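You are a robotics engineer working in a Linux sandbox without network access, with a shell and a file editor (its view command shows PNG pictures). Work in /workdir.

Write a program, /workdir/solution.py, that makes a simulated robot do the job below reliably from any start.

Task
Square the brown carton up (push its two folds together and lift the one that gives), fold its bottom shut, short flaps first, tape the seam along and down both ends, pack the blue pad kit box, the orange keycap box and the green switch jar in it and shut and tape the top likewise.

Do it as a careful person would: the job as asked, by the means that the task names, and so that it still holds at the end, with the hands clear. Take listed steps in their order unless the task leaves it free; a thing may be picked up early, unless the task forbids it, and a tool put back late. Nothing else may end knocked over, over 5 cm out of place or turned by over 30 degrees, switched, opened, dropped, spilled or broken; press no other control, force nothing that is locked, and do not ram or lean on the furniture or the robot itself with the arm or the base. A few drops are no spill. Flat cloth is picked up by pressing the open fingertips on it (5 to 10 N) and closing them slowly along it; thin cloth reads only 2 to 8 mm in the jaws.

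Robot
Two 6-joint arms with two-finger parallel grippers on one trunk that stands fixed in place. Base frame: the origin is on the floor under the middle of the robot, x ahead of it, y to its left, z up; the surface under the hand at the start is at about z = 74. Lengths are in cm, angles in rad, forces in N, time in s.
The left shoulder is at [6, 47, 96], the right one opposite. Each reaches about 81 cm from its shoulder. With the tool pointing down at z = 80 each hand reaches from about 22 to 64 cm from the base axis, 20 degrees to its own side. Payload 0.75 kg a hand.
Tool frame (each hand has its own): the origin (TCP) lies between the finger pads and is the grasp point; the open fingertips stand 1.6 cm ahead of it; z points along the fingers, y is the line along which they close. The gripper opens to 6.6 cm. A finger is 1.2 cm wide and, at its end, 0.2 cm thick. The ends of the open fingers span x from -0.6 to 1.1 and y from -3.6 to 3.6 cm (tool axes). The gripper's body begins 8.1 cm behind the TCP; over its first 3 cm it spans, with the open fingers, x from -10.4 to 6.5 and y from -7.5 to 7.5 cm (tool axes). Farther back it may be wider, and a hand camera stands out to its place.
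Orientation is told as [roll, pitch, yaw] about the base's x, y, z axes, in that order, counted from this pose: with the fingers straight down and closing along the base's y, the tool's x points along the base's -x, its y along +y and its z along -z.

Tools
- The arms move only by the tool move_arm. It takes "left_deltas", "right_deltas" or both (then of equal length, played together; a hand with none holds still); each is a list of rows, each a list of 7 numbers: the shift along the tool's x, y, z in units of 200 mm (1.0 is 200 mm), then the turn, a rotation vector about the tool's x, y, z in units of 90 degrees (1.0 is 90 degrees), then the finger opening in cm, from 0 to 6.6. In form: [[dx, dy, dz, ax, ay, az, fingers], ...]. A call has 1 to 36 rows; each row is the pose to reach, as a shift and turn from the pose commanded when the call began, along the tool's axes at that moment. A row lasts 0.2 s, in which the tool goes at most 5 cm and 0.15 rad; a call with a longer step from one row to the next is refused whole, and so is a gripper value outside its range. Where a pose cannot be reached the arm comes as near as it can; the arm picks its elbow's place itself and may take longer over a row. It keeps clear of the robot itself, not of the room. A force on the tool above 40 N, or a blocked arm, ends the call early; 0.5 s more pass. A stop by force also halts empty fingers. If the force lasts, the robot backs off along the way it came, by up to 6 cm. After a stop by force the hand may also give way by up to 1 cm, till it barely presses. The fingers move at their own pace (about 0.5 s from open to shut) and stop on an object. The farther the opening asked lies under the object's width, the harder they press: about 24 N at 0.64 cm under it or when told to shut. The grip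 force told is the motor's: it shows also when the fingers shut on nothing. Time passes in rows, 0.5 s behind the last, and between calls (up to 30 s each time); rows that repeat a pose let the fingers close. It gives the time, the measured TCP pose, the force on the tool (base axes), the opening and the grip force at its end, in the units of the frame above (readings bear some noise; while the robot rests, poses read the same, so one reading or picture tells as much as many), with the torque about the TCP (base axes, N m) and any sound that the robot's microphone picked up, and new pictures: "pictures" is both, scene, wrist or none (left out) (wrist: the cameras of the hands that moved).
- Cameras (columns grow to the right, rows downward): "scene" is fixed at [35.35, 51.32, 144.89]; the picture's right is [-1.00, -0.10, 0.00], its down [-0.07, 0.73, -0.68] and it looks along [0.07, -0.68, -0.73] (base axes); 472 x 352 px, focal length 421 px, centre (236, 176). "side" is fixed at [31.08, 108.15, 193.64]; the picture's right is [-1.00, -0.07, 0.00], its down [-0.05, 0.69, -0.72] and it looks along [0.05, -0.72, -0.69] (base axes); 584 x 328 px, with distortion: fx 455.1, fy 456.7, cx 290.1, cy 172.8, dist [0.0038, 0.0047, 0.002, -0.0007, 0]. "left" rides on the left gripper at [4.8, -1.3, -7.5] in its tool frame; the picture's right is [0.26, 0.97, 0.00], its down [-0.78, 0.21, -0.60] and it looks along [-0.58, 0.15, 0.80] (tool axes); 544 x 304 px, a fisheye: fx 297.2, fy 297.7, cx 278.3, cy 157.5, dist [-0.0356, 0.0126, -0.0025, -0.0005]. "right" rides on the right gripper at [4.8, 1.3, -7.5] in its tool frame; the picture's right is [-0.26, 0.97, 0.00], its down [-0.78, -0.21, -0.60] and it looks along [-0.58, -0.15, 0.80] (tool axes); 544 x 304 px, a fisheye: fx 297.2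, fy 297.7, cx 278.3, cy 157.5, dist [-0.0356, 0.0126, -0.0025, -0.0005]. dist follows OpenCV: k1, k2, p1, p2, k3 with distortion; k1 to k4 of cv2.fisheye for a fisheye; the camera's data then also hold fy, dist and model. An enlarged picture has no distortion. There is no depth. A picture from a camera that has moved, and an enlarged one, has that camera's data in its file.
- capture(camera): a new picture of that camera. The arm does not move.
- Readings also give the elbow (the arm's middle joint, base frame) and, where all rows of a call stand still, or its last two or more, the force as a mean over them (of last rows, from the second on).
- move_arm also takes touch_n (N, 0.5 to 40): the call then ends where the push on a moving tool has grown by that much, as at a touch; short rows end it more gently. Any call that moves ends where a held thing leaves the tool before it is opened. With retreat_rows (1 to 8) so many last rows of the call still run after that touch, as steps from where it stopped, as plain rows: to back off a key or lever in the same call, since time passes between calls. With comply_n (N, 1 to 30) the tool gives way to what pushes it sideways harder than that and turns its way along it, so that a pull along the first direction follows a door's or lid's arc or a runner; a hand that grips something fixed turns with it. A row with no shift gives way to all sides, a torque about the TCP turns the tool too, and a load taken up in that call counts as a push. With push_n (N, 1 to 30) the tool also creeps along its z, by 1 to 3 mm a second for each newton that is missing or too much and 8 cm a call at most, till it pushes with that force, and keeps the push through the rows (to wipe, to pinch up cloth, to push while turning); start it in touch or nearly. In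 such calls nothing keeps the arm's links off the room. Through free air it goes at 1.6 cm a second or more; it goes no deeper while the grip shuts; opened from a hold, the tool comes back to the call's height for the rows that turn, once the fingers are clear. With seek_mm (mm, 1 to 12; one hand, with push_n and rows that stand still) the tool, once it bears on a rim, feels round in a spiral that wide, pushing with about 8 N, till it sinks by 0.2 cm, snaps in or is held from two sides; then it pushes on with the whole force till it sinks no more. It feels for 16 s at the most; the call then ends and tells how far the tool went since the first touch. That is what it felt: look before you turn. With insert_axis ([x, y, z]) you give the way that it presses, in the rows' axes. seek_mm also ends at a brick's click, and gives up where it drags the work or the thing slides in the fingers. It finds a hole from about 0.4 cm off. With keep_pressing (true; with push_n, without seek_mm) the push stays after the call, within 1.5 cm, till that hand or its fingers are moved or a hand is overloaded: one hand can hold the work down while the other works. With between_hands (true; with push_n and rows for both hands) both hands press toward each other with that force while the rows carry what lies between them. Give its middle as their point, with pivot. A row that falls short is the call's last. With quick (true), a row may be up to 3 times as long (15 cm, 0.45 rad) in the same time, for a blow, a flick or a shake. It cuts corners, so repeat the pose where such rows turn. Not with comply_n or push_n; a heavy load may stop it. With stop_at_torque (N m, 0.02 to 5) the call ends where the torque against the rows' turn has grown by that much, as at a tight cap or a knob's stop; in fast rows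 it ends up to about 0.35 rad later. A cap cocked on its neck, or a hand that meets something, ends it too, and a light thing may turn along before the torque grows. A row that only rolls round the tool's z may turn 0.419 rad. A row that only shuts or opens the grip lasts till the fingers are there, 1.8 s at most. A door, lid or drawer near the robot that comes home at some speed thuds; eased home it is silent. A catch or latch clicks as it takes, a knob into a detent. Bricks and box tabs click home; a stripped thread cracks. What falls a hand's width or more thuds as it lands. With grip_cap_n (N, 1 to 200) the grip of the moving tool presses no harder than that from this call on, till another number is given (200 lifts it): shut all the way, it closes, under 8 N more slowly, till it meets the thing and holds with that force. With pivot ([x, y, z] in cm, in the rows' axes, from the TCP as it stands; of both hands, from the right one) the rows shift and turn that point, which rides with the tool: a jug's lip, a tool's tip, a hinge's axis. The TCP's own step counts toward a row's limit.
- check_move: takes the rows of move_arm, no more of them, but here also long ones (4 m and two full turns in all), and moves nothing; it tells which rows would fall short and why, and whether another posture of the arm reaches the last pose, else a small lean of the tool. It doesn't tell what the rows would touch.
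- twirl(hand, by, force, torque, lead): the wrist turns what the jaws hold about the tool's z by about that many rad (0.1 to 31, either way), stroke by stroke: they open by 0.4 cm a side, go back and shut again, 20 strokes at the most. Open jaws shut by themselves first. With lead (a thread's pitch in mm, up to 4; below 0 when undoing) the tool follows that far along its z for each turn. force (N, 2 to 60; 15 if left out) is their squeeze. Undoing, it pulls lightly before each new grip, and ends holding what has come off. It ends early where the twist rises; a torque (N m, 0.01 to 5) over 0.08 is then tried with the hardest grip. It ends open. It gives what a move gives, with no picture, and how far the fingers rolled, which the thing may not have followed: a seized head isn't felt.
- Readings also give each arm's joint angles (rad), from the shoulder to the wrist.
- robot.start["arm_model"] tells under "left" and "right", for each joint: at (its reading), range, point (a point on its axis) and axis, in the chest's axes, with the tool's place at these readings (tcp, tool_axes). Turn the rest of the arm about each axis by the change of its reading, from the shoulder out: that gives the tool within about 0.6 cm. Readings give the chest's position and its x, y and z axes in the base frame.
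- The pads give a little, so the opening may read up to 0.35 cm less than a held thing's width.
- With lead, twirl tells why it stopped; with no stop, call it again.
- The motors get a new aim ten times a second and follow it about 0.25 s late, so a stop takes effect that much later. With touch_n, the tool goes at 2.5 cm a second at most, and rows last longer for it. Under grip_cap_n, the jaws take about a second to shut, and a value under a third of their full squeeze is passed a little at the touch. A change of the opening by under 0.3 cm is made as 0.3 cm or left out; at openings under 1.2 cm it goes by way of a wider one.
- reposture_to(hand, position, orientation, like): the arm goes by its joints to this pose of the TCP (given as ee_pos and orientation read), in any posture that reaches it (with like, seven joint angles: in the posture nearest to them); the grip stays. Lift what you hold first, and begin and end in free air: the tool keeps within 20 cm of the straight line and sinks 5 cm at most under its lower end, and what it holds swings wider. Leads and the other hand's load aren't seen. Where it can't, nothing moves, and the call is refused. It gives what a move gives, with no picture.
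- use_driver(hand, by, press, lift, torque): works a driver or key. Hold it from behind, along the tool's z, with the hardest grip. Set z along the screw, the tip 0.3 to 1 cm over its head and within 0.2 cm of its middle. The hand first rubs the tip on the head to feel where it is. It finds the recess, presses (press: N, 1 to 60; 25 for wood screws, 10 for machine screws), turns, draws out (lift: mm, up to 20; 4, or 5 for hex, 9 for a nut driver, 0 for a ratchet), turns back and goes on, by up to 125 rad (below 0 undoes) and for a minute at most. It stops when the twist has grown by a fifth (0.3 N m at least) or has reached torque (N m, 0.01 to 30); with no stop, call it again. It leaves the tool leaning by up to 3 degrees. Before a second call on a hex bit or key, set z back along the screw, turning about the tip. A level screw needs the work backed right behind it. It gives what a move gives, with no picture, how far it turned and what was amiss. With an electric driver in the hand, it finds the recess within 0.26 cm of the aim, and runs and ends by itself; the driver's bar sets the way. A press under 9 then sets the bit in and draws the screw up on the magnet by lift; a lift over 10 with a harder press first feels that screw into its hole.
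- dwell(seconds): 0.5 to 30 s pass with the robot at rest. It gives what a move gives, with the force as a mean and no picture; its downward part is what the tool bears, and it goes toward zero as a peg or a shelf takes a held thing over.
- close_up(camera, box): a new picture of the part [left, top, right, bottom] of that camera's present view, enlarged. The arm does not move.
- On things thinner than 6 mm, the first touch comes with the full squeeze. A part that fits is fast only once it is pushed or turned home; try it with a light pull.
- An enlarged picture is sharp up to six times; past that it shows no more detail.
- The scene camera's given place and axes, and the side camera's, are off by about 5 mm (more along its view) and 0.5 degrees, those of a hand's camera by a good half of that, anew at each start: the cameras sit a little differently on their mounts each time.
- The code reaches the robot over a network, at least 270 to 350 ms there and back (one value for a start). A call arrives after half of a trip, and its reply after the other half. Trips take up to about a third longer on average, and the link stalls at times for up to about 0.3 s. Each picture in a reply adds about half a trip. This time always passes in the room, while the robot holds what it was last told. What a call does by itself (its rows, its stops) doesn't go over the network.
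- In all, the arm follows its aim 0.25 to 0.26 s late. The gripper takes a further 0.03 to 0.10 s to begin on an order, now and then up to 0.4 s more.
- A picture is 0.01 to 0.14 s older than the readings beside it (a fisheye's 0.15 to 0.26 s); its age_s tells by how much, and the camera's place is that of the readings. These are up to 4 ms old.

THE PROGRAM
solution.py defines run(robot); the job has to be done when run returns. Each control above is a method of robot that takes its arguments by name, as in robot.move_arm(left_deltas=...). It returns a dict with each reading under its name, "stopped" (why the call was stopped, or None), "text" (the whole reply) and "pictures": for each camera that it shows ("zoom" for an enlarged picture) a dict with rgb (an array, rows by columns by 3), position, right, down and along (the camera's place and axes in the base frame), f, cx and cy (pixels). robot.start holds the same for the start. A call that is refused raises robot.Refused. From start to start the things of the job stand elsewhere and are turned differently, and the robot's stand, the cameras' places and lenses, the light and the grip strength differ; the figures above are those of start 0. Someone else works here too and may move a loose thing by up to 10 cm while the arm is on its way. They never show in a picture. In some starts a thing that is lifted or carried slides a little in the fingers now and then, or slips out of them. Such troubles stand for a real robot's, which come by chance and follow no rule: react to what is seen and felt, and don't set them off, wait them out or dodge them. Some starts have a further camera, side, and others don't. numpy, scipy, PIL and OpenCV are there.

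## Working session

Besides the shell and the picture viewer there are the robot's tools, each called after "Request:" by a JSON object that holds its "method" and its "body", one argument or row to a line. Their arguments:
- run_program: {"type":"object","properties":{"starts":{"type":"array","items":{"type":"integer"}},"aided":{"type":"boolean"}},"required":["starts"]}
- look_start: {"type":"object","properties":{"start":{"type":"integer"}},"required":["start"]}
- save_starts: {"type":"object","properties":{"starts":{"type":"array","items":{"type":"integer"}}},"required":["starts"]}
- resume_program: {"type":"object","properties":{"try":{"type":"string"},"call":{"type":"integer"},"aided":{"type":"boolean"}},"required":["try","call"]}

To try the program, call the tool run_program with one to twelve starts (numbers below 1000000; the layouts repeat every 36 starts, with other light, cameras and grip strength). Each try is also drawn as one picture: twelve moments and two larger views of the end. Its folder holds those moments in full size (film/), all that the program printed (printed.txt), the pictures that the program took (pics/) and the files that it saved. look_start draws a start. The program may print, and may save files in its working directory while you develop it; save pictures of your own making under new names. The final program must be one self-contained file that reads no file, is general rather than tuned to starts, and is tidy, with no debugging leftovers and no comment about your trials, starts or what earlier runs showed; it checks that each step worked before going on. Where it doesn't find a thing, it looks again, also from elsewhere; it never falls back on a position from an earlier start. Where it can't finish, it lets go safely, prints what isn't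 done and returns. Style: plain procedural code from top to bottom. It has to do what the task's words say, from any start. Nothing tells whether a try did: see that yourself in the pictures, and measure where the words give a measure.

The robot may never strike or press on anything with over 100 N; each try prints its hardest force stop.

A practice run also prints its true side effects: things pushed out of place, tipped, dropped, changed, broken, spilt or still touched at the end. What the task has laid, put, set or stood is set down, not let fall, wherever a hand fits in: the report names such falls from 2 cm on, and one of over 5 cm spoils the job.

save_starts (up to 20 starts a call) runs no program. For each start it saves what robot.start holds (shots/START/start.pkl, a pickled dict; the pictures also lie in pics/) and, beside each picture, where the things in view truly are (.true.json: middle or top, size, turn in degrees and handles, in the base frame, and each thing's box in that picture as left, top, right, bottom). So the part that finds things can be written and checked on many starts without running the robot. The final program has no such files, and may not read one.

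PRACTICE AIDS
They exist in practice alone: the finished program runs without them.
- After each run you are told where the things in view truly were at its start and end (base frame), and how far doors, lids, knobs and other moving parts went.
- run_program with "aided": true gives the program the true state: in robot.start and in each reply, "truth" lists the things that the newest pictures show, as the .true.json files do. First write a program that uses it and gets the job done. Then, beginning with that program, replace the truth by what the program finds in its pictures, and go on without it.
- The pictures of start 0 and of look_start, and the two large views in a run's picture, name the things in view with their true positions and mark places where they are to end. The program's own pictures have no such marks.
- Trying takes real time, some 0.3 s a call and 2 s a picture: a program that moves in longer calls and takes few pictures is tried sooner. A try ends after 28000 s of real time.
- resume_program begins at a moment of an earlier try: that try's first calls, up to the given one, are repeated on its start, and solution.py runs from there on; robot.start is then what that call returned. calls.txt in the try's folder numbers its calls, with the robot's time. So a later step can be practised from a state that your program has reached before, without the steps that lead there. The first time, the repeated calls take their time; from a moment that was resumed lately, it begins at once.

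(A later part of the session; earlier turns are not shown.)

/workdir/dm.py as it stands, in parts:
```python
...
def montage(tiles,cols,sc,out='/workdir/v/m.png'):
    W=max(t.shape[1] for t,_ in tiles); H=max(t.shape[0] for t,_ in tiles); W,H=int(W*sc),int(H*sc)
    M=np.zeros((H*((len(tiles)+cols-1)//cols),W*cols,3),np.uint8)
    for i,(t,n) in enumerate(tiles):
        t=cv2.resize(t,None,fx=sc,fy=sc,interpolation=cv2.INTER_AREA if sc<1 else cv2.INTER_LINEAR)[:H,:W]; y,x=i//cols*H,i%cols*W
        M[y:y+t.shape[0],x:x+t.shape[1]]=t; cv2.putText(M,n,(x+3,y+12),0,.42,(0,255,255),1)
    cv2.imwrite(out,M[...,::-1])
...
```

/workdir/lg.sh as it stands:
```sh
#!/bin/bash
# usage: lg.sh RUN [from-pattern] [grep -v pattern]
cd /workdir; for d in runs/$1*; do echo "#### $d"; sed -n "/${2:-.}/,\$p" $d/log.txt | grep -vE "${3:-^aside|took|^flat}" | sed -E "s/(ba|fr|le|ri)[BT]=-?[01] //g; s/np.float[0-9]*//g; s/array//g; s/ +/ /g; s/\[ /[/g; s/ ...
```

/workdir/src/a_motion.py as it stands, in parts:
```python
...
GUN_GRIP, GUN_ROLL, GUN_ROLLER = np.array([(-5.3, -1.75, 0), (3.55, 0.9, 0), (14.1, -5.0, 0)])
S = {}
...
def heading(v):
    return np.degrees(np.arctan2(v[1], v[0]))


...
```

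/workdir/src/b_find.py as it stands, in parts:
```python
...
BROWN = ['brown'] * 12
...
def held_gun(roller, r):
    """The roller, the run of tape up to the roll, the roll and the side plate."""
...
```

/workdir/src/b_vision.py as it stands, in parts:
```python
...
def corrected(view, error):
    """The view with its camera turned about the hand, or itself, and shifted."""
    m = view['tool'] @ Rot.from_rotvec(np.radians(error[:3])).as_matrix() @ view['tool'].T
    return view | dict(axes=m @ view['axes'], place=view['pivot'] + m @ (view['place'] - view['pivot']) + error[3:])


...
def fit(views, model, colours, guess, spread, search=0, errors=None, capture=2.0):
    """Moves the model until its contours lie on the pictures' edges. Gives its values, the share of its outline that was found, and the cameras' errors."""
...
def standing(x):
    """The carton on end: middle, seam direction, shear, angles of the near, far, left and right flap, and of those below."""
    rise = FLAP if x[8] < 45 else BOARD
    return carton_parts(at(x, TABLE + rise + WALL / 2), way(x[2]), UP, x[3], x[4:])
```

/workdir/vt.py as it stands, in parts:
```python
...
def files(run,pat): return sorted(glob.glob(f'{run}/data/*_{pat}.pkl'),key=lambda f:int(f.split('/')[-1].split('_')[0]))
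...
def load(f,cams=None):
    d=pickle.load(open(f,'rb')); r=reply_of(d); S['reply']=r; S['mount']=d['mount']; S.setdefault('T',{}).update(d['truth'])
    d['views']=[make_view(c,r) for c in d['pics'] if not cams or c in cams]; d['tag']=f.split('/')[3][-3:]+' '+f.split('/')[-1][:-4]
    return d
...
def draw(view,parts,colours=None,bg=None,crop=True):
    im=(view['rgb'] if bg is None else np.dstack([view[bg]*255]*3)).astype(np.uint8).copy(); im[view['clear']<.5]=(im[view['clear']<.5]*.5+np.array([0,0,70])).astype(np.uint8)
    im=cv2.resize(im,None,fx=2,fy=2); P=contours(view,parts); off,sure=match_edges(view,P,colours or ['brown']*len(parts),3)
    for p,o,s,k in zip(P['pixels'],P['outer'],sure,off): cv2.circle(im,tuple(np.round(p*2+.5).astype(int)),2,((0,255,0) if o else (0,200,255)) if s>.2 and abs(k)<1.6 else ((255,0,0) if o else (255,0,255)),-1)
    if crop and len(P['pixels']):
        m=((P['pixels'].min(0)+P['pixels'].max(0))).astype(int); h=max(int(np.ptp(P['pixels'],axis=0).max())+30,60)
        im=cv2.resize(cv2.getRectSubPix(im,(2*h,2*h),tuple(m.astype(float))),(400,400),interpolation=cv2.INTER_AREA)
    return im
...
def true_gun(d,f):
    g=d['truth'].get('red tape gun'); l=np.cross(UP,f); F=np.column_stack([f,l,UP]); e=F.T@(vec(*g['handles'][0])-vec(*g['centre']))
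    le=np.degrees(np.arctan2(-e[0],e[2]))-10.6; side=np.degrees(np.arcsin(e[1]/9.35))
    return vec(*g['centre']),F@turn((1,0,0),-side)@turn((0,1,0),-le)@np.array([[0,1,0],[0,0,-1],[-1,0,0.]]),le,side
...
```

View /workdir/v/a.png

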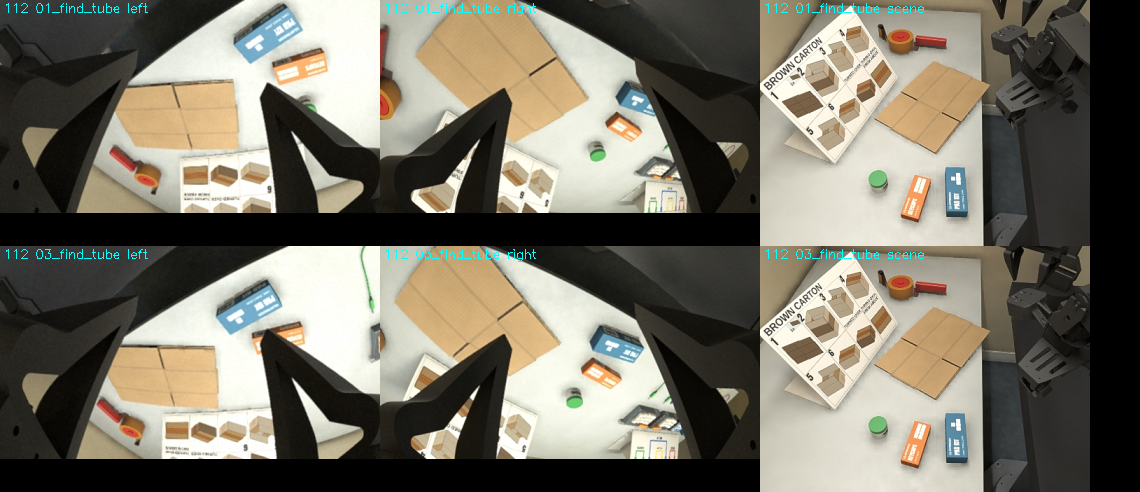

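```bash
cd /workdir && ./lg.sh 066_start115 'longs call' '^aside|took|^==' | head -60; ./lg.sh 066_start116 'longs call' '^aside|took|^==' | head -64
```

```text
#### runs/066_start115
 #24 gun (([39.1, -56.5]), -10) err [-0.2 0.5] 0
 #25 gun (([39.7, -56.8]), -12) err [0.4 0.2] -2
 #26 gun (([39.8, -57.3]), -12) err [0.5 -0.3] -2
 gun up r p=[38.5 -58.8 97 ] err=[0 -0.1 -0.6] F=[3 -2 -7] o=2.18 g=26.3
 #27 side [17.6 -1.5 3.3 4.4 20.9] share 0.42 err [1.9 -2.9 2.6 9.4 1.4]
 #28 side [14.6 1.1 2.7 -0.3 19.6] share 0.45 err [1.3 -1.9 3.7 8.6 2.4]
 #29 side [15 0.3 2 -0.3 18.6] share 0.67 err [1.5 -1.5 4.2 8.2 3.3]
 hold l p=[25.9 -4.1 93.3] err=[0 -0.5 1.1] F=[-1 -2 12] o=3.88 g=0.1
hold: t=640 c=[33.4 -5.2 86.6] az=166 w=[0 0 -1] baB=87 frB=90 leB=90 leW=88 riB=90 
 #30 front [14.7 0.9 0.7 -6.3 17.2] share 0.58 err [1.4 -0.6 3.5 1.5 3.1]
 #31 front [15.3 0.2 0.6 -3.2 18.5] share 0.61 err [1.9 -0.5 3.2 -0.3 4.1]
 hover e=[0 0 0.2] F=[-10 -10 -10] roller [13.5 0.3 -2.6 0.2 14.5]
 wall e=[3.7 -1.1 0 ] F=[18 4 -1] roller [13.9 -0.8 -11.6 1.8 16.8]
 on e=[2.1 -0.4 -0.2] F=[16 9 -0] roller [12.5 -3.9 -5.4 4.2 14.8]
 #32 front [11.8 -0.3 -0.6 -0.6 13.4] share 0.56 err [-0.8 3.5 4.9 -4.6 -1.5]
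 mid e=[3.6 -0.6 0 ] F=[20 7 -2] roller [12.8 -2.9 -5.1 3.6 18.2]
 end e=[5.8 -0.4 0.7] F=[20 4 -1] roller [12.3 -7.5 -1 12.3 41.5]
 over e=[0.9 0.4 2.3] F=[2 -1 8] roller [4.7 -2.3 1.1 8.7 47.2]
 first e=[-1 0.3 3 ] F=[-5 3 13] roller [4.8 -2.3 1 8.1 46.4]
 tilt e=[-0.3 0.3 1.2] F=[-2 2 7] roller [-3.1 -3.1 1.6 24.3 70.9]
 near0 e=[-0.7 0.1 -0.5] F=[-5 10 -6] roller [-11.9 -16.3 -4 51.1 32.5]
 near e=[-0.4 0.2 0.5] F=[-2 -1 3] roller [-7.5 -17.1 -3.7 61 50.1]
 TEXT 535 stopped in row 2 (right hand): the held thing left the tool; the commanded pose is now the measured one
 STOPPED 535 stopped in row 2 (right hand): the held thing left the tool; the commanded pose is now the measured one
 #32 gun (([38.4, -56.4]), -10) err [-14.3 -1.3] 90
 #33 standing [29.4 2.5 -2 86 88.1 90.9 49.2 52.8] share 0.72
 err [0 -0.4 0.3 -6.2 -0.6 0.6 -3.9 -0.1] w [0 0 -1]
closed: t=804 c=[29.4 2.8 86.6] az=178 w=[0 0 -1] baB=53 frB=53 leB=90 leW=88 riB=89 
missing ['seam']
 #36 gun (([55.2, -55.5]), -99) err [2.5 -0.4] 1
 #37 gun None [52.7, -55.1, 76.7]
 #40 gun (([55.2, -55.5]), -99) err [2.5 -0.4] 1
 #41 gun None [52.7, -55.1, 76.7]
 #44 gun (([55.2, -55.5]), -99) err [2.5 -0.4] 1
 #45 gun None [52.7, -55.1, 76.7]
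 #48 gun (([55.3, -55.6]), -99) err [2.6 -0.5] 1
 #49 gun None [52.7, -55.1, 76.7]
END ['the tape gun is not picked up, and the steps after that are not done']
#### runs/066_start116
 #25 gun (([39.3, -47 ]), -1) err [0.1 0.4] 0
 #26 gun (([39.1, -47.1]), -2) err [-0.1 0.3] -1
 #27 gun (([39.6, -47.6]), -2) err [0.4 -0.2] -1
 gun up r p=[38.8 -49.3 96.8] err=[-0.2 -0.1 -0.8] F=[1 -2 -10] o=2.18 g=32.1
 #28 side [14.8 0.3 1.6 -0.7 19.7] share 0.14 err [-0.9 1.9 -0.9 -2.9 1.8]
 #29 side [14.8 1.9 0.8 -4.8 17.7] share 0.31 err [-1.2 3.5 -1.3 -7.1 1.8]
 #30 side [15.5 -1.4 0.8 4.6 19.3] share 0.29 err [-0.6 1.7 -2.5 -1.5 3.4]
 LIMIT 455 right ['far'] [51.9 -11.1 120 ] [0.57, 0.67, 0.21, 0.27, 1.67, -0.63] 61.8
 TEXT 456 right hand out of reach, approached as far as the arm can: row 2 (row 2: the arm is stretched; short by 1.2 cm and 0.017 rad)
 LIMIT 456 right ['far'] [51.1 -11 119.2] [0.59, 0.67, 0.21, 0.25, 1.65, -0.63] 60.6
 #30 gun (([38.7, -47.4]), 0) err [0.7 -0.2] -4
 #31 standing [34.8 -4.9 -18.1 87.9 92.7 88 45.6 47.7] share 0.79
 err [-0.1 -0.4 0.5 -4.7 0.7 -0.6 0 -2.6] w [0 0 -1]
closed: t=624 c=[34.8 -4.6 86.6] az=161 w=[0 0 -1] baB=50 frB=46 leB=89 leW=87 riB=92 
missing ['seam']
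 #32 gun (([38.1, -47 ]), 4) err [0.1 0.2] 0
 #33 gun (([38., -47]), 3) err [0 0.2] -1
 #34 gun (([39.6, -47.3]), 3) err [1.6 -0.1] -1
 gun up r p=[37.7 -49.1 96.8] err=[-0.2 -0.1 -0.8] F=[2 -1 -8] o=2.18 g=32.4
 #35 side [14.2 2.3 1.6 -6 17.8] share 0.15 err [-1.9 4.2 -0.8 -8.6 -1.3]
 #36 side [15.9 -1.3 0.8 4.3 20.7] share 0.24 err [-0.9 2.4 -1.6 -3.6 1.8]
 #37 side [15.6 -0.9 1.1 3.2 20.6] share 0.31 err [-0.4 1.2 -2.5 0.6 3.8]
 LIMIT 538 right ['far'] [51.9 -11.3 119.9] [0.55, 0.67, 0.21, 0.32, 1.65, -0.61] 61.2
 TEXT 539 right hand out of reach, approached as far as the arm can: row 2 (row 2: the arm is stretched; short by 0.7 cm and 0.017 rad)
 LIMIT 539 right ['far'] [51.1 -11.4 120.2] [0.57, 0.62, 0.27, 0.3, 1.6, -0.62] 60.5
 #37 gun (([38.7, -47.4]), 0) err [0.6 -0.3] -4
 #38 standing [34.8 -5 -18.2 87.9 93.3 87.6 45.7 47.8] share 0.78
 err [-0.1 -0.4 0.5 -4.7 1.3 -1 0.1 -2.5] w [0 0 -1]
closed: t=750 c=[34.8 -4.6 86.6] az=161 w=[0 0 -1] baB=50 frB=46 leB=89 leW=87 riB=92 
missing ['seam']
 #39 gun (([38.2, -46.8]), 4) err [0.1 0.3] 0
 #40 gun (([38.2, -46.8]), 3) err [0.1 0.3] -1
 #41 gun (([39.7, -47.1]), 3) err [1.6 0 ] -1
 gun up r p=[37.7 -48.8 96.7] err=[-0.4 0.1 -0.9] F=[0 -1 -10] o=2.18 g=32.3
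 #42 side [14.5 0.3 1.6 -0.8 18.9] share 0.10 err [-1.5 2.3 -0.6 -3.4 0.1]
 #43 side [14.9 1.7 0.6 -5 17.9] share 0.30 err [-1.6 4 -1.5 -8.6 0.2]
 #44 side [15 -0.2 0.5 -0.1 16.1] share 0.28 err [-1.6 3.5 -2.8 -8.4 -1.6]
 LIMIT 619 right ['far'] [49 -9.3 118.2] [0.69, 0.61, 0.32, 0.09, 1.63, -0.64] 60.5
 TEXT 620 right hand out of reach, approached as far as the arm can: row 2 (row 2: the arm is stretched; short by 2.6 cm and 0.035 rad)
 LIMIT 620 right ['far'] [49.3 -9.5 118.2] [0.68, 0.65, 0.24, 0.09, 1.67, -0.63] 60.6
 #44 gun (([38.7, -47.4]), 0) err [0.2 -0.1] -4
 #45 standing [34.8 -4.9 -18.1 87.9 93 87.1 45.5 47.6] share 0.78
 err [0 -0.4 0.5 -4.7 1 -1.5 -0.1 -2.7] w [0 0 -1]
closed: t=874 c=[34.8 -4.6 86.6] az=161 w=[0 0 -1] baB=50 frB=46 leB=89 leW=87 riB=92 
missing ['seam']
 #46 gun (([38.6, -47.1]), 4) err [0.1 0.2] 0
 #47 gun (([38.6, -47.1]), 3) err [0.1 0.2] -1
 #48 gun (([40 , -47.4]), 2) err [1.5 -0.1] -2
 gun up r p=[38.2 -49.2 97 ] err=[-0.3 -0.1 -0.6] F=[2 -1 -8] o=2.18 g=32.4
 #49 side [16.1 -1.3 1.9 4 22.8] share 0.13 err [-0.5 -0.8 -0.3 4.1 3.7]
 #50 side [16.3 -2.1 1.5 5.3 21.5] share 0.20 err [0.8 -2.7 -0.5 9 7.1]
 #51 side [15.1 0 2 -0.4 18.1] share 0.16 err [0.9 -2.7 -0.4 8.6 7.3]
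 LIMIT 702 right ['far'] [53.9 -11.1 119.8] [0.49, 0.7, 0.21, 0.47, 1.57, -0.56] 61.4
 TEXT 703 right hand out of reach, approached as far as the arm can: row 3 (row 3: the arm is stretched; short by 0.7 cm and 0.017 rad)
 LIMIT 703 right ['far'] [53.3 -11.4 119.9] [0.5, 0.65, 0.29, 0.45, 1.52, -0.58] 60.5
 #51 gun (([38.7, -47.4]), 0) err [0.3 -0.3] -4
 #52 standing [34.7 -4.9 -18.1 87.9 93.3 87.4 45.7 47.8] share 0.78
 err [-0.1 -0.4 0.5 -4.7 1.3 -1.2 0.1 -2.5] w [0 0 -1]
closed: t=1000 c=[34.8 -4.6 86.6] az=161 w=[0 0 -1] baB=50 frB=46 leB=89 leW=87 riB=92 
missing ['seam']
END ['the bottom is not taped, and the steps after that are not done']
```

```bash
cd /workdir && export OMP_NUM_THREADS=1 OPENBLAS_NUM_THREADS=1 && for r in 111 114; do ./lg.sh 066_start$r . 'zzz' | grep -E ' side | front |marks' | cut -c1-130; done; cat >> vt.py <<'E'
def reload(f,cams=None):
    d=pickle.load(open(f,'rb')); S.update({k:(dict(v) if isinstance(v,dict) else v) for k,v in d['S'].items() if v is not None}); S['gun']=d['gun']; return load(f,cams)
def nth(run,n): return glob.glob(f'/workdir/runs/{run}/data/{n:02d}_*.pkl')[0]
E
cat > t17.py <<'E'
from vt import *
T=[]
for run,n in (('066_start115',27),('066_start116',28),('066_start116',49),('066_start111',None)):
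    d=reload(nth(run,n) if n else files('/workdir/runs/'+run,'sight_side')[0]); A=d['args']; v=d['views'][0]
    carton=standing(np.r_[A['c'][:2],heading(A['f']),90,A['flaps'],0])
    x,sh,E=fit([v],lambda x:carton,BROWN,np.zeros(1),np.zeros(1),3); w=corrected(v,E[0]); print(d['tag'],sh,E,v['error'])
    p,R,le,side=true_gun(d,A['f']); w['clear']=w['seen']
    T.append((cv2.resize(draw(w,carton+held_gun(p+R@GUN_ROLLER,R),BROWN+['any']*4+['red']*2,crop=False),None,fx=.42,fy=.42,interpolation=cv2.INTER_AREA),d['tag']))
montage(T,2,1)
E
python3 t17.py
```

```text
 #31 side [16.2 1.8 1.6 -6 18.7] share 0.64 err [0.1 -0.7 0.3 2.1 1.7]
 #32 front [14.8 0.2 0.8 -0.6 17.8] share 0.42 err [0.6 -0.4 0.1 1.7 2.2]
 #33 front [14.7 0.2 0.9 -0.4 17.5] share 0.40 err [0.3 -0.3 0.1 1.4 2 ]
 #34 front [9.5 0.3 1 -0.9 11.8] share 0.33 err [0 -0.4 0 2 0.9]
 marks 0.85 0 0 0 0 | 92 83 82 80 80 81 79 78 77 76 74 74 72 70 66 64 60 83 81 79 82 77 80 78 79 | 0 0 0 0
 #40 side [15.6 2 1.9 -6.4 18.8] share 0.58 err [-0.1 -0.5 -0.1 2.5 1.5]
 #41 front [14.6 0.7 1.1 -2.2 17.2] share 0.39 err [0 -0.3 0 0.8 1.5]
 #42 front [15 -0.9 1.2 1 17.8] share 0.47 err [0 -1.3 0 2.3 1.2]
 #43 front [9.6 1.9 2 -5.9 12.6] share 0.20 err [0.3 0.1 1 -3.4 1.8]
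 marks 0.8 0 0 0 0 | 86 83 80 80 79 79 78 77 76 75 74 73 72 70 67 65 61 84 85 84 82 83 82 81 80 | 0 0 0 0
 #49 side [15.4 1.9 1.7 -6.5 18.6] share 0.67 err [-0.3 -0.1 -0.2 1.5 0.5]
 #50 front [14.7 0.4 1.7 -2 17.4] share 0.45 err [-0.3 -0.4 0 0.8 0.4]
 #51 front [15 1.3 2.3 -4.5 19 ] share 0.33 err [-0.4 0.4 -0.7 -2.1 0.6]
 #52 front [11.1 -1 0.9 -1 14.5] share 0.59 err [-0.8 -0.9 0.6 -3.7 -2.6]
 marks 0.79 0 0 0 0 | 85 79 79 77 77 77 76 76 74 73 72 69 67 67 64 60 87 84 85 82 83 83 82 81 79 | 0 0 0 0
 #58 side [16.3 1.1 1.1 -5.2 19 ] share 0.50 err [0.3 -0.5 0.3 1.6 2.3]
 #59 side [13.7 -0.6 -2.5 0.6 13.6] share 0.62 err [-0.4 -0.3 -1.5 0.9 -0.3]
 #60 front [13.8 -1.3 -2.3 2.5 13.6] share 0.45 err [-0.1 -0.7 0.6 1.4 0.8]
 #61 front [14.3 -1.4 -1.3 3.2 15 ] share 0.53 err [-0.5 -1.8 0.5 2.9 0.9]
 #62 front [9.3 1.3 3.3 -3.2 11.4] share 0.44 err [-4.9 0.1 0.4 0.7 -2.8]
 marks 0.58 26 26 27 25 | 83 73 70 68 67 63 60 56 51 45 38 31 23 14 4 0 85 83 81 81 81 80 78 78 77 | 0 0 0 0
 #20 side [16 -1.3 2.6 2.9 18.5] share 0.66 err [0.2 -0.1 0.3 0.4 0.6]
 #21 front [14.1 -0.3 1.2 0.7 16.2] share 0.58 err [-0.4 0 0.2 0.4 -0.2]
 #22 front [15.1 0 1 0.1 18.2] share 0.56 err [0.4 -0.4 0 1.1 1.3]
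 #23 front [8.2 0.5 1 -2.2 9.9] share 0.76 err [-0.7 0.2 -0.1 -0.3 -0.9]
 marks 0.78 0 0 0 0 | 81 79 78 79 79 77 75 76 74 73 69 66 63 60 57 52 46 41 76 78 76 76 77 76 76 | 0 0 0 0
 #29 side [15.5 1.1 1.6 -4.8 17.4] share 0.72 err [-0.3 0.2 0 -1.5 -0.2]
 #30 front [14.9 -0.4 1.4 2.4 17.6] share 0.46 err [-0.2 -0.4 0 1.3 -0.2]
 #31 front [14.8 0.1 1.7 0.2 17.7] share 0.53 err [-0.2 -0.5 -0.1 1.8 -0.3]
 #32 front [8.9 0.3 0.8 -0.6 11.1] share 0.52 err [-0.4 -0.4 -0.2 1.3 -0.7]
 marks 0.75 0 0 0 0 | 77 77 77 76 76 76 76 73 72 69 67 66 63 60 57 54 51 42 80 79 78 76 77 78 78 | 0 0 0 0
 #38 side [14.9 -0.7 1.6 -0.5 16.3] share 0.75 err [-0.7 0.5 -0.1 -2 -1.6]
 #39 front [14.9 -0.2 1.8 1.5 18 ] share 0.49 err [-0.7 -0.2 0 -0.4 -1.4]
 #40 front [14.6 0.1 2 -0.1 17.6] share 0.52 err [-0.8 -0.2 0.1 -0.1 -1.6]
 #41 front [9.9 -0.1 1.2 -0.2 12.8] share 0.58 err [-0.7 -0.2 0.3 1 -1.7]
 marks 0.69 0 0 0 0 | 79 78 77 77 77 75 76 74 73 72 68 67 65 62 59 55 49 46 82 81 78 80 80 78 79 | 0 0 0 0
 #47 side [14.6 -0.4 0.8 -0.2 17 ] share 0.72 err [-0.4 -0.2 0 0.4 -0.1]
 #48 front [14.9 -0.3 0.7 0.2 17.2] share 0.54 err [-0.1 -0.2 0 0.1 0.1]
 #49 front [15.2 -0.4 0.2 -1.1 16.9] share 0.41 err [-0.1 -0.3 0.3 -1.7 -0.3]
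 #50 front [9.2 1.2 1.3 -2.2 12.6] share 0.77 err [-0.8 -0.3 0.4 -2.1 -1 ]
 marks 0.74 0 0 0 0 | 77 76 77 78 77 74 73 72 70 69 68 66 63 61 58 55 51 45 82 82 81 82 79 81 79 | 0 0 0 0
115 27_sight_side 0.21686746726665704 [[-0.6 -2.1 -1.9 -0.9 -0.  -0. ]] [-3.1 -2.6 -3.4  0.  -0.   0. ]
116 28_sight_side 0.32051281640368184 [[ 2.7  2.8 -2.4  0.   0.1  0.1]] [ 1.9  3.3 -1.5  0.   0.   0. ]
116 49_sight_side 0.31578946952908593 [[ 2.7  3.1 -2.5  0.1  0.   0. ]] [ 2.1  3.5 -1.6  0.   0.   0. ]
111 31_sight_side 0.6376811501785341 [[ 1.3 -0.3 -2.3 -0.3  0.5  0.5]] [-1.1  2.2 -2.6  0.  -0.   0. ]
```

View /workdir/v/m.png

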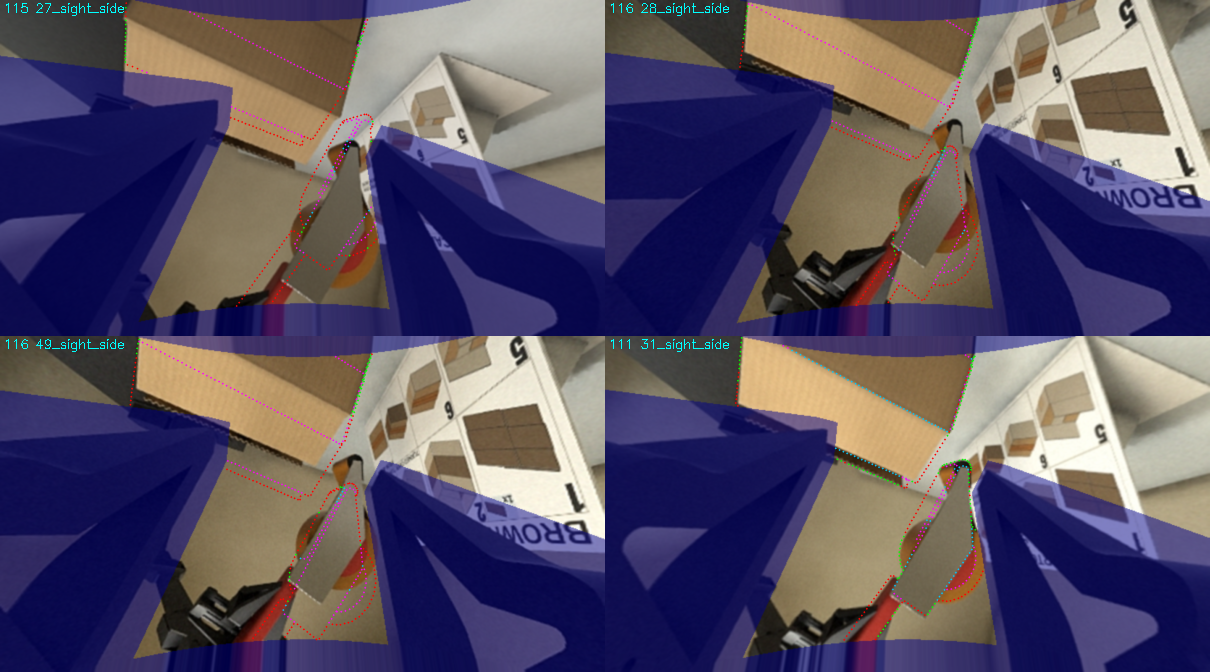

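```bash
cd /workdir && ./lg.sh 066_start111 'flipped call' '^==|tip r=' | head -44;  ./lg.sh 066_start114 'flipped call' '^==|tip r=' | head -70
```

```text
#### runs/066_start111
 #65 standing [37.5 -4.6 -7.6 91.9 2.8 -0.1 -0.4 1.8] share 0.85
 err [0.2 -0.6 0.4 3.8 1.7 -0.2 0.8 0.6] w [0 0 1]
ready? [2.5 -2.1 0 ] 6
 #66 standing [35.2 -2.3 -15.7 91.9 2.3 0.3 -0.3 1.2] share 0.87
 err [0.3 -0.7 0.6 3.8 1.2 0.2 0.8 0.5] w [0 0 1]
ready? [0.2 0.2 0 ] -2
spread: t=1580 c=[35 -2 79.2] az=-16 w=[0 0 1] baB=90 baT=-65 frB=90 frT=-71 leB=90 leW=88 riB=90 
 #67 standing [35.3 -2.5 -15.3 91.7 2.7 0.4 -36.2 -31.7] share 0.85
 err [0.3 -0.8 0.4 3.6 1.6 0.3 1.1 2.1] w [0 0 1]
 left ['blue', 'gree'] {'blue': (([-10 , 27 , 1.9]), -71), 'oran': (([9.6, 25.2, 1.3]), 61), 'gree': (([11.9, 13.8, 2.3]), -13)}
 #68 blue (([33.1, 26 ]), 4, 5.4) err [0.3 -0.2] 0
 #69 blue (([32.3, 25.4]), 4, 5.4) err [-0.5 -0.8] 0
 #70 blue (([32.4, 25.5]), 4, 5.4) err [-0.4 -0.7] 0
 took blue pad kit box l p=[33.6 25.6 78.2] err=[0 0.1 -0.5] F=[2 -2 -9] o=5.35 g=10.4
 in l p=[40.3 -5.2 81 ] err=[0.1 0 1 ] F=[-8 10 -1] o=5.35 g=10.0
 down l p=[40.6 -5.5 79.3] err=[0 -0.3 1 ] F=[-9 11 0] o=5.35 g=11.5
 #71 standing [36.3 -2.5 -16.8 92 -0.2 -1.3 -35.4 -31.7] share 0.88
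 err [0.4 -0.7 0.5 3.9 -1.3 0.2 1.7 1.9] w [0 0 1]
 left ['gree'] {'blue': (([5.8, 0.2, 2.6]), 1), 'oran': (([8 , 25.1, 1.3]), 63), 'gree': (([10.5, 13.8, 2.3]), -11)}
 #72 green (([50.5, 7.7]), 0, 5.0) err [0.1 0.1] 0
aside green switch jar [50.5 7.7 74 ] -5.8 ((2.1969), ([49., 16., 74]), ([1., 0., 0]))
 #73 green (([50.3, 7.2]), 0, 5.0) err [-0.1 -0.4] 0
 #74 green (([50.3, 7.1]), 0, 5.0) err [-0.1 -0.5] 0
 took green switch jar l p=[50.9 7.7 78.9] err=[0.5 0.7 -1 ] F=[5 -2 -5] o=4.85 g=10.9
END ["the bottom's seam is not wholly taped", "the bottom's near end is not wholly taped", 'the green switch jar is not found, and the steps after tha
#### runs/066_start114
 #53 standing [34.6 -2 -14.4 92.6 0.7 0.6 1.3 0.9] share 0.75
 err [0 0.4 0.1 5.1 0.7 0.6 0.3 0 ] w [0 0 1]
ready? [-1.4 0.5 0 ] 1
spread: t=1388 c=[34.7 -2.4 79.2] az=-14 w=[0 0 1] baB=90 baT=-65 frB=90 frT=-72 leB=90 leW=88 riB=90 
 #54 standing [34.9 -2 -14.3 92.5 -0.3 1.1 -38.8 -36.2] share 0.71
 err [0.2 0.3 -0.4 5 -0.3 1.1 1 -1.1] w [0 0 1]
 left ['blue', 'gree'] {'blue': (([-4.4, 33.7, 1.9]), 58), 'oran': (([10.1, 29.1, 1.3]), -31), 'gree': (([19.5, 26.6, 2.2]), 14)}
 #55 blue (([39.1, 32 ]), 135, 5.4) err [0.2 0.2] 1
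 #56 blue (([39.3, 32.1]), 136, 5.4) err [0.4 0.3] 2
 #57 blue (([39.5, 32 ]), 136, 5.4) err [0.6 0.2] 2
 took blue pad kit box l p=[40.3 31.1 78.1] err=[-0.1 0 -0.5] F=[1 1 -8] o=5.35 g=9.4
 in l p=[40 -4.8 81.1] err=[0.2 -0.2 1.1] F=[-8 11 -2] o=5.33 g=10.3
 down l p=[40.3 -5.1 79.5] err=[0.1 -0.5 1.2] F=[-8 11 2] o=5.33 g=9.4
 #58 standing [35 -2.1 -14.4 92.4 -0.1 0.8 -40.3 -36.4] share 0.69
 err [0.4 0.3 0.1 4.9 -0.1 0.8 -0.5 -1.3] w [0 0 1]
 left ['gree'] {'blue': (([6.4, -0.5, 2.6]), 0), 'oran': (([9.9, 29.1, 1.3]), -31), 'gree': (([19.3, 26.7, 2.2]), 14)}
 #59 green (([60 , 19.6]), 0, 5.0) err [-0.3 0.6] 0
 #60 green (([60.4, 19.6]), 0, 5.0) err [0.1 0.6] 0
 #61 green (([60.5, 19.6]), 0, 5.0) err [0.2 0.6] 0
 took green switch jar l p=[60.2 19.7 78.9] err=[-0.3 0.2 -1 ] F=[4 -1 -6] o=4.86 g=10.0
 in l p=[34.5 -3.9 80.3] err=[0 0.3 0.1] F=[1 -3 2] o=4.86 g=10.1
 down l p=[34.5 -4 79 ] err=[0 0.2 0.5] F=[-5 8 8] o=4.86 g=9.9
 #62 standing [35.1 -2.1 -14.2 92.4 0 0.6 -39.4 -36.1] share 0.75
 err [0.3 0.3 -0.3 4.9 0 0.6 0.4 -1 ] w [0 0 1]
 left [] {'blue': (([6.4, -0.5, 2.6]), 0), 'oran': (([9.8, 29.1, 1.3]), -31), 'gree': (([-0.1, -2.1, 2.6]), -62)}
 #63 standing [35 -2.5 -13 92.4 78.3 78.8 -40.8 -34.3] share 0.74
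 err [-0.3 0.3 -0.3 4.8 1 -1.7 -1 0.8] w [0 0 1]
 #64 standing [35 -2.5 -12.7 92.5 79.1 79 -38.6 -35.2] share 0.77
 err [-0.3 0.3 -0.1 4.9 0.3 -2.1 1.1 -0.1] w [0 0 1]
 #65 standing [35 -2.4 -13 92.4 79.5 79.2 -39.6 -34.4] share 0.74
 err [-0.3 0.3 -0.3 4.8 -0.1 -1.9 0.1 0.6] w [0 0 1]
 #66 standing [36.2 3 -16.5 92.5 81.3 79 -50.9 -43.5] share 0.60
 err [-0.5 -1.2 -0.2 5 1.7 -1.9 -11.4 3.7] w [0 0 1]
 #67 standing [36.7 6.7 -31 90.2 85 84.9 -39.5 43 ] share 0.74
 err [-0.3 0.1 -0.4 0.8 -0.9 -2.1 0.3 -1.8] w [0 0 1]
 LIMIT 1397 right [4] [35.1 3.7 89.6] [1.06, 0.47, 1.74, -0.47, 0.05, 2.05] 43.3
 LIMIT 1400 right [4] [35.2 3.7 89 ] [1.06, 0.48, 1.74, -0.51, 0.04, 2.1] 43.4
 #68 standing [34.4 -0.2 -16.2 89.5 86.3 84.8 -35.4 53.2] share 0.83
 err [-0.4 -0.1 0 0.1 -0.4 -2.7 -1.1 1.7] w [0 0 1]
 #69 standing [34.3 -0.7 -17.6 89.7 86.9 83.8 -45 53.2] share 0.81
 err [-0.3 -0.2 -0.2 0.3 0.1 -3.8 -0.7 0.3] w [0 0 1]
END ["the bottom's far end is not wholly taped", "the bottom's near end is not wholly taped", 'the long top flaps are not folded, and the steps after 
```

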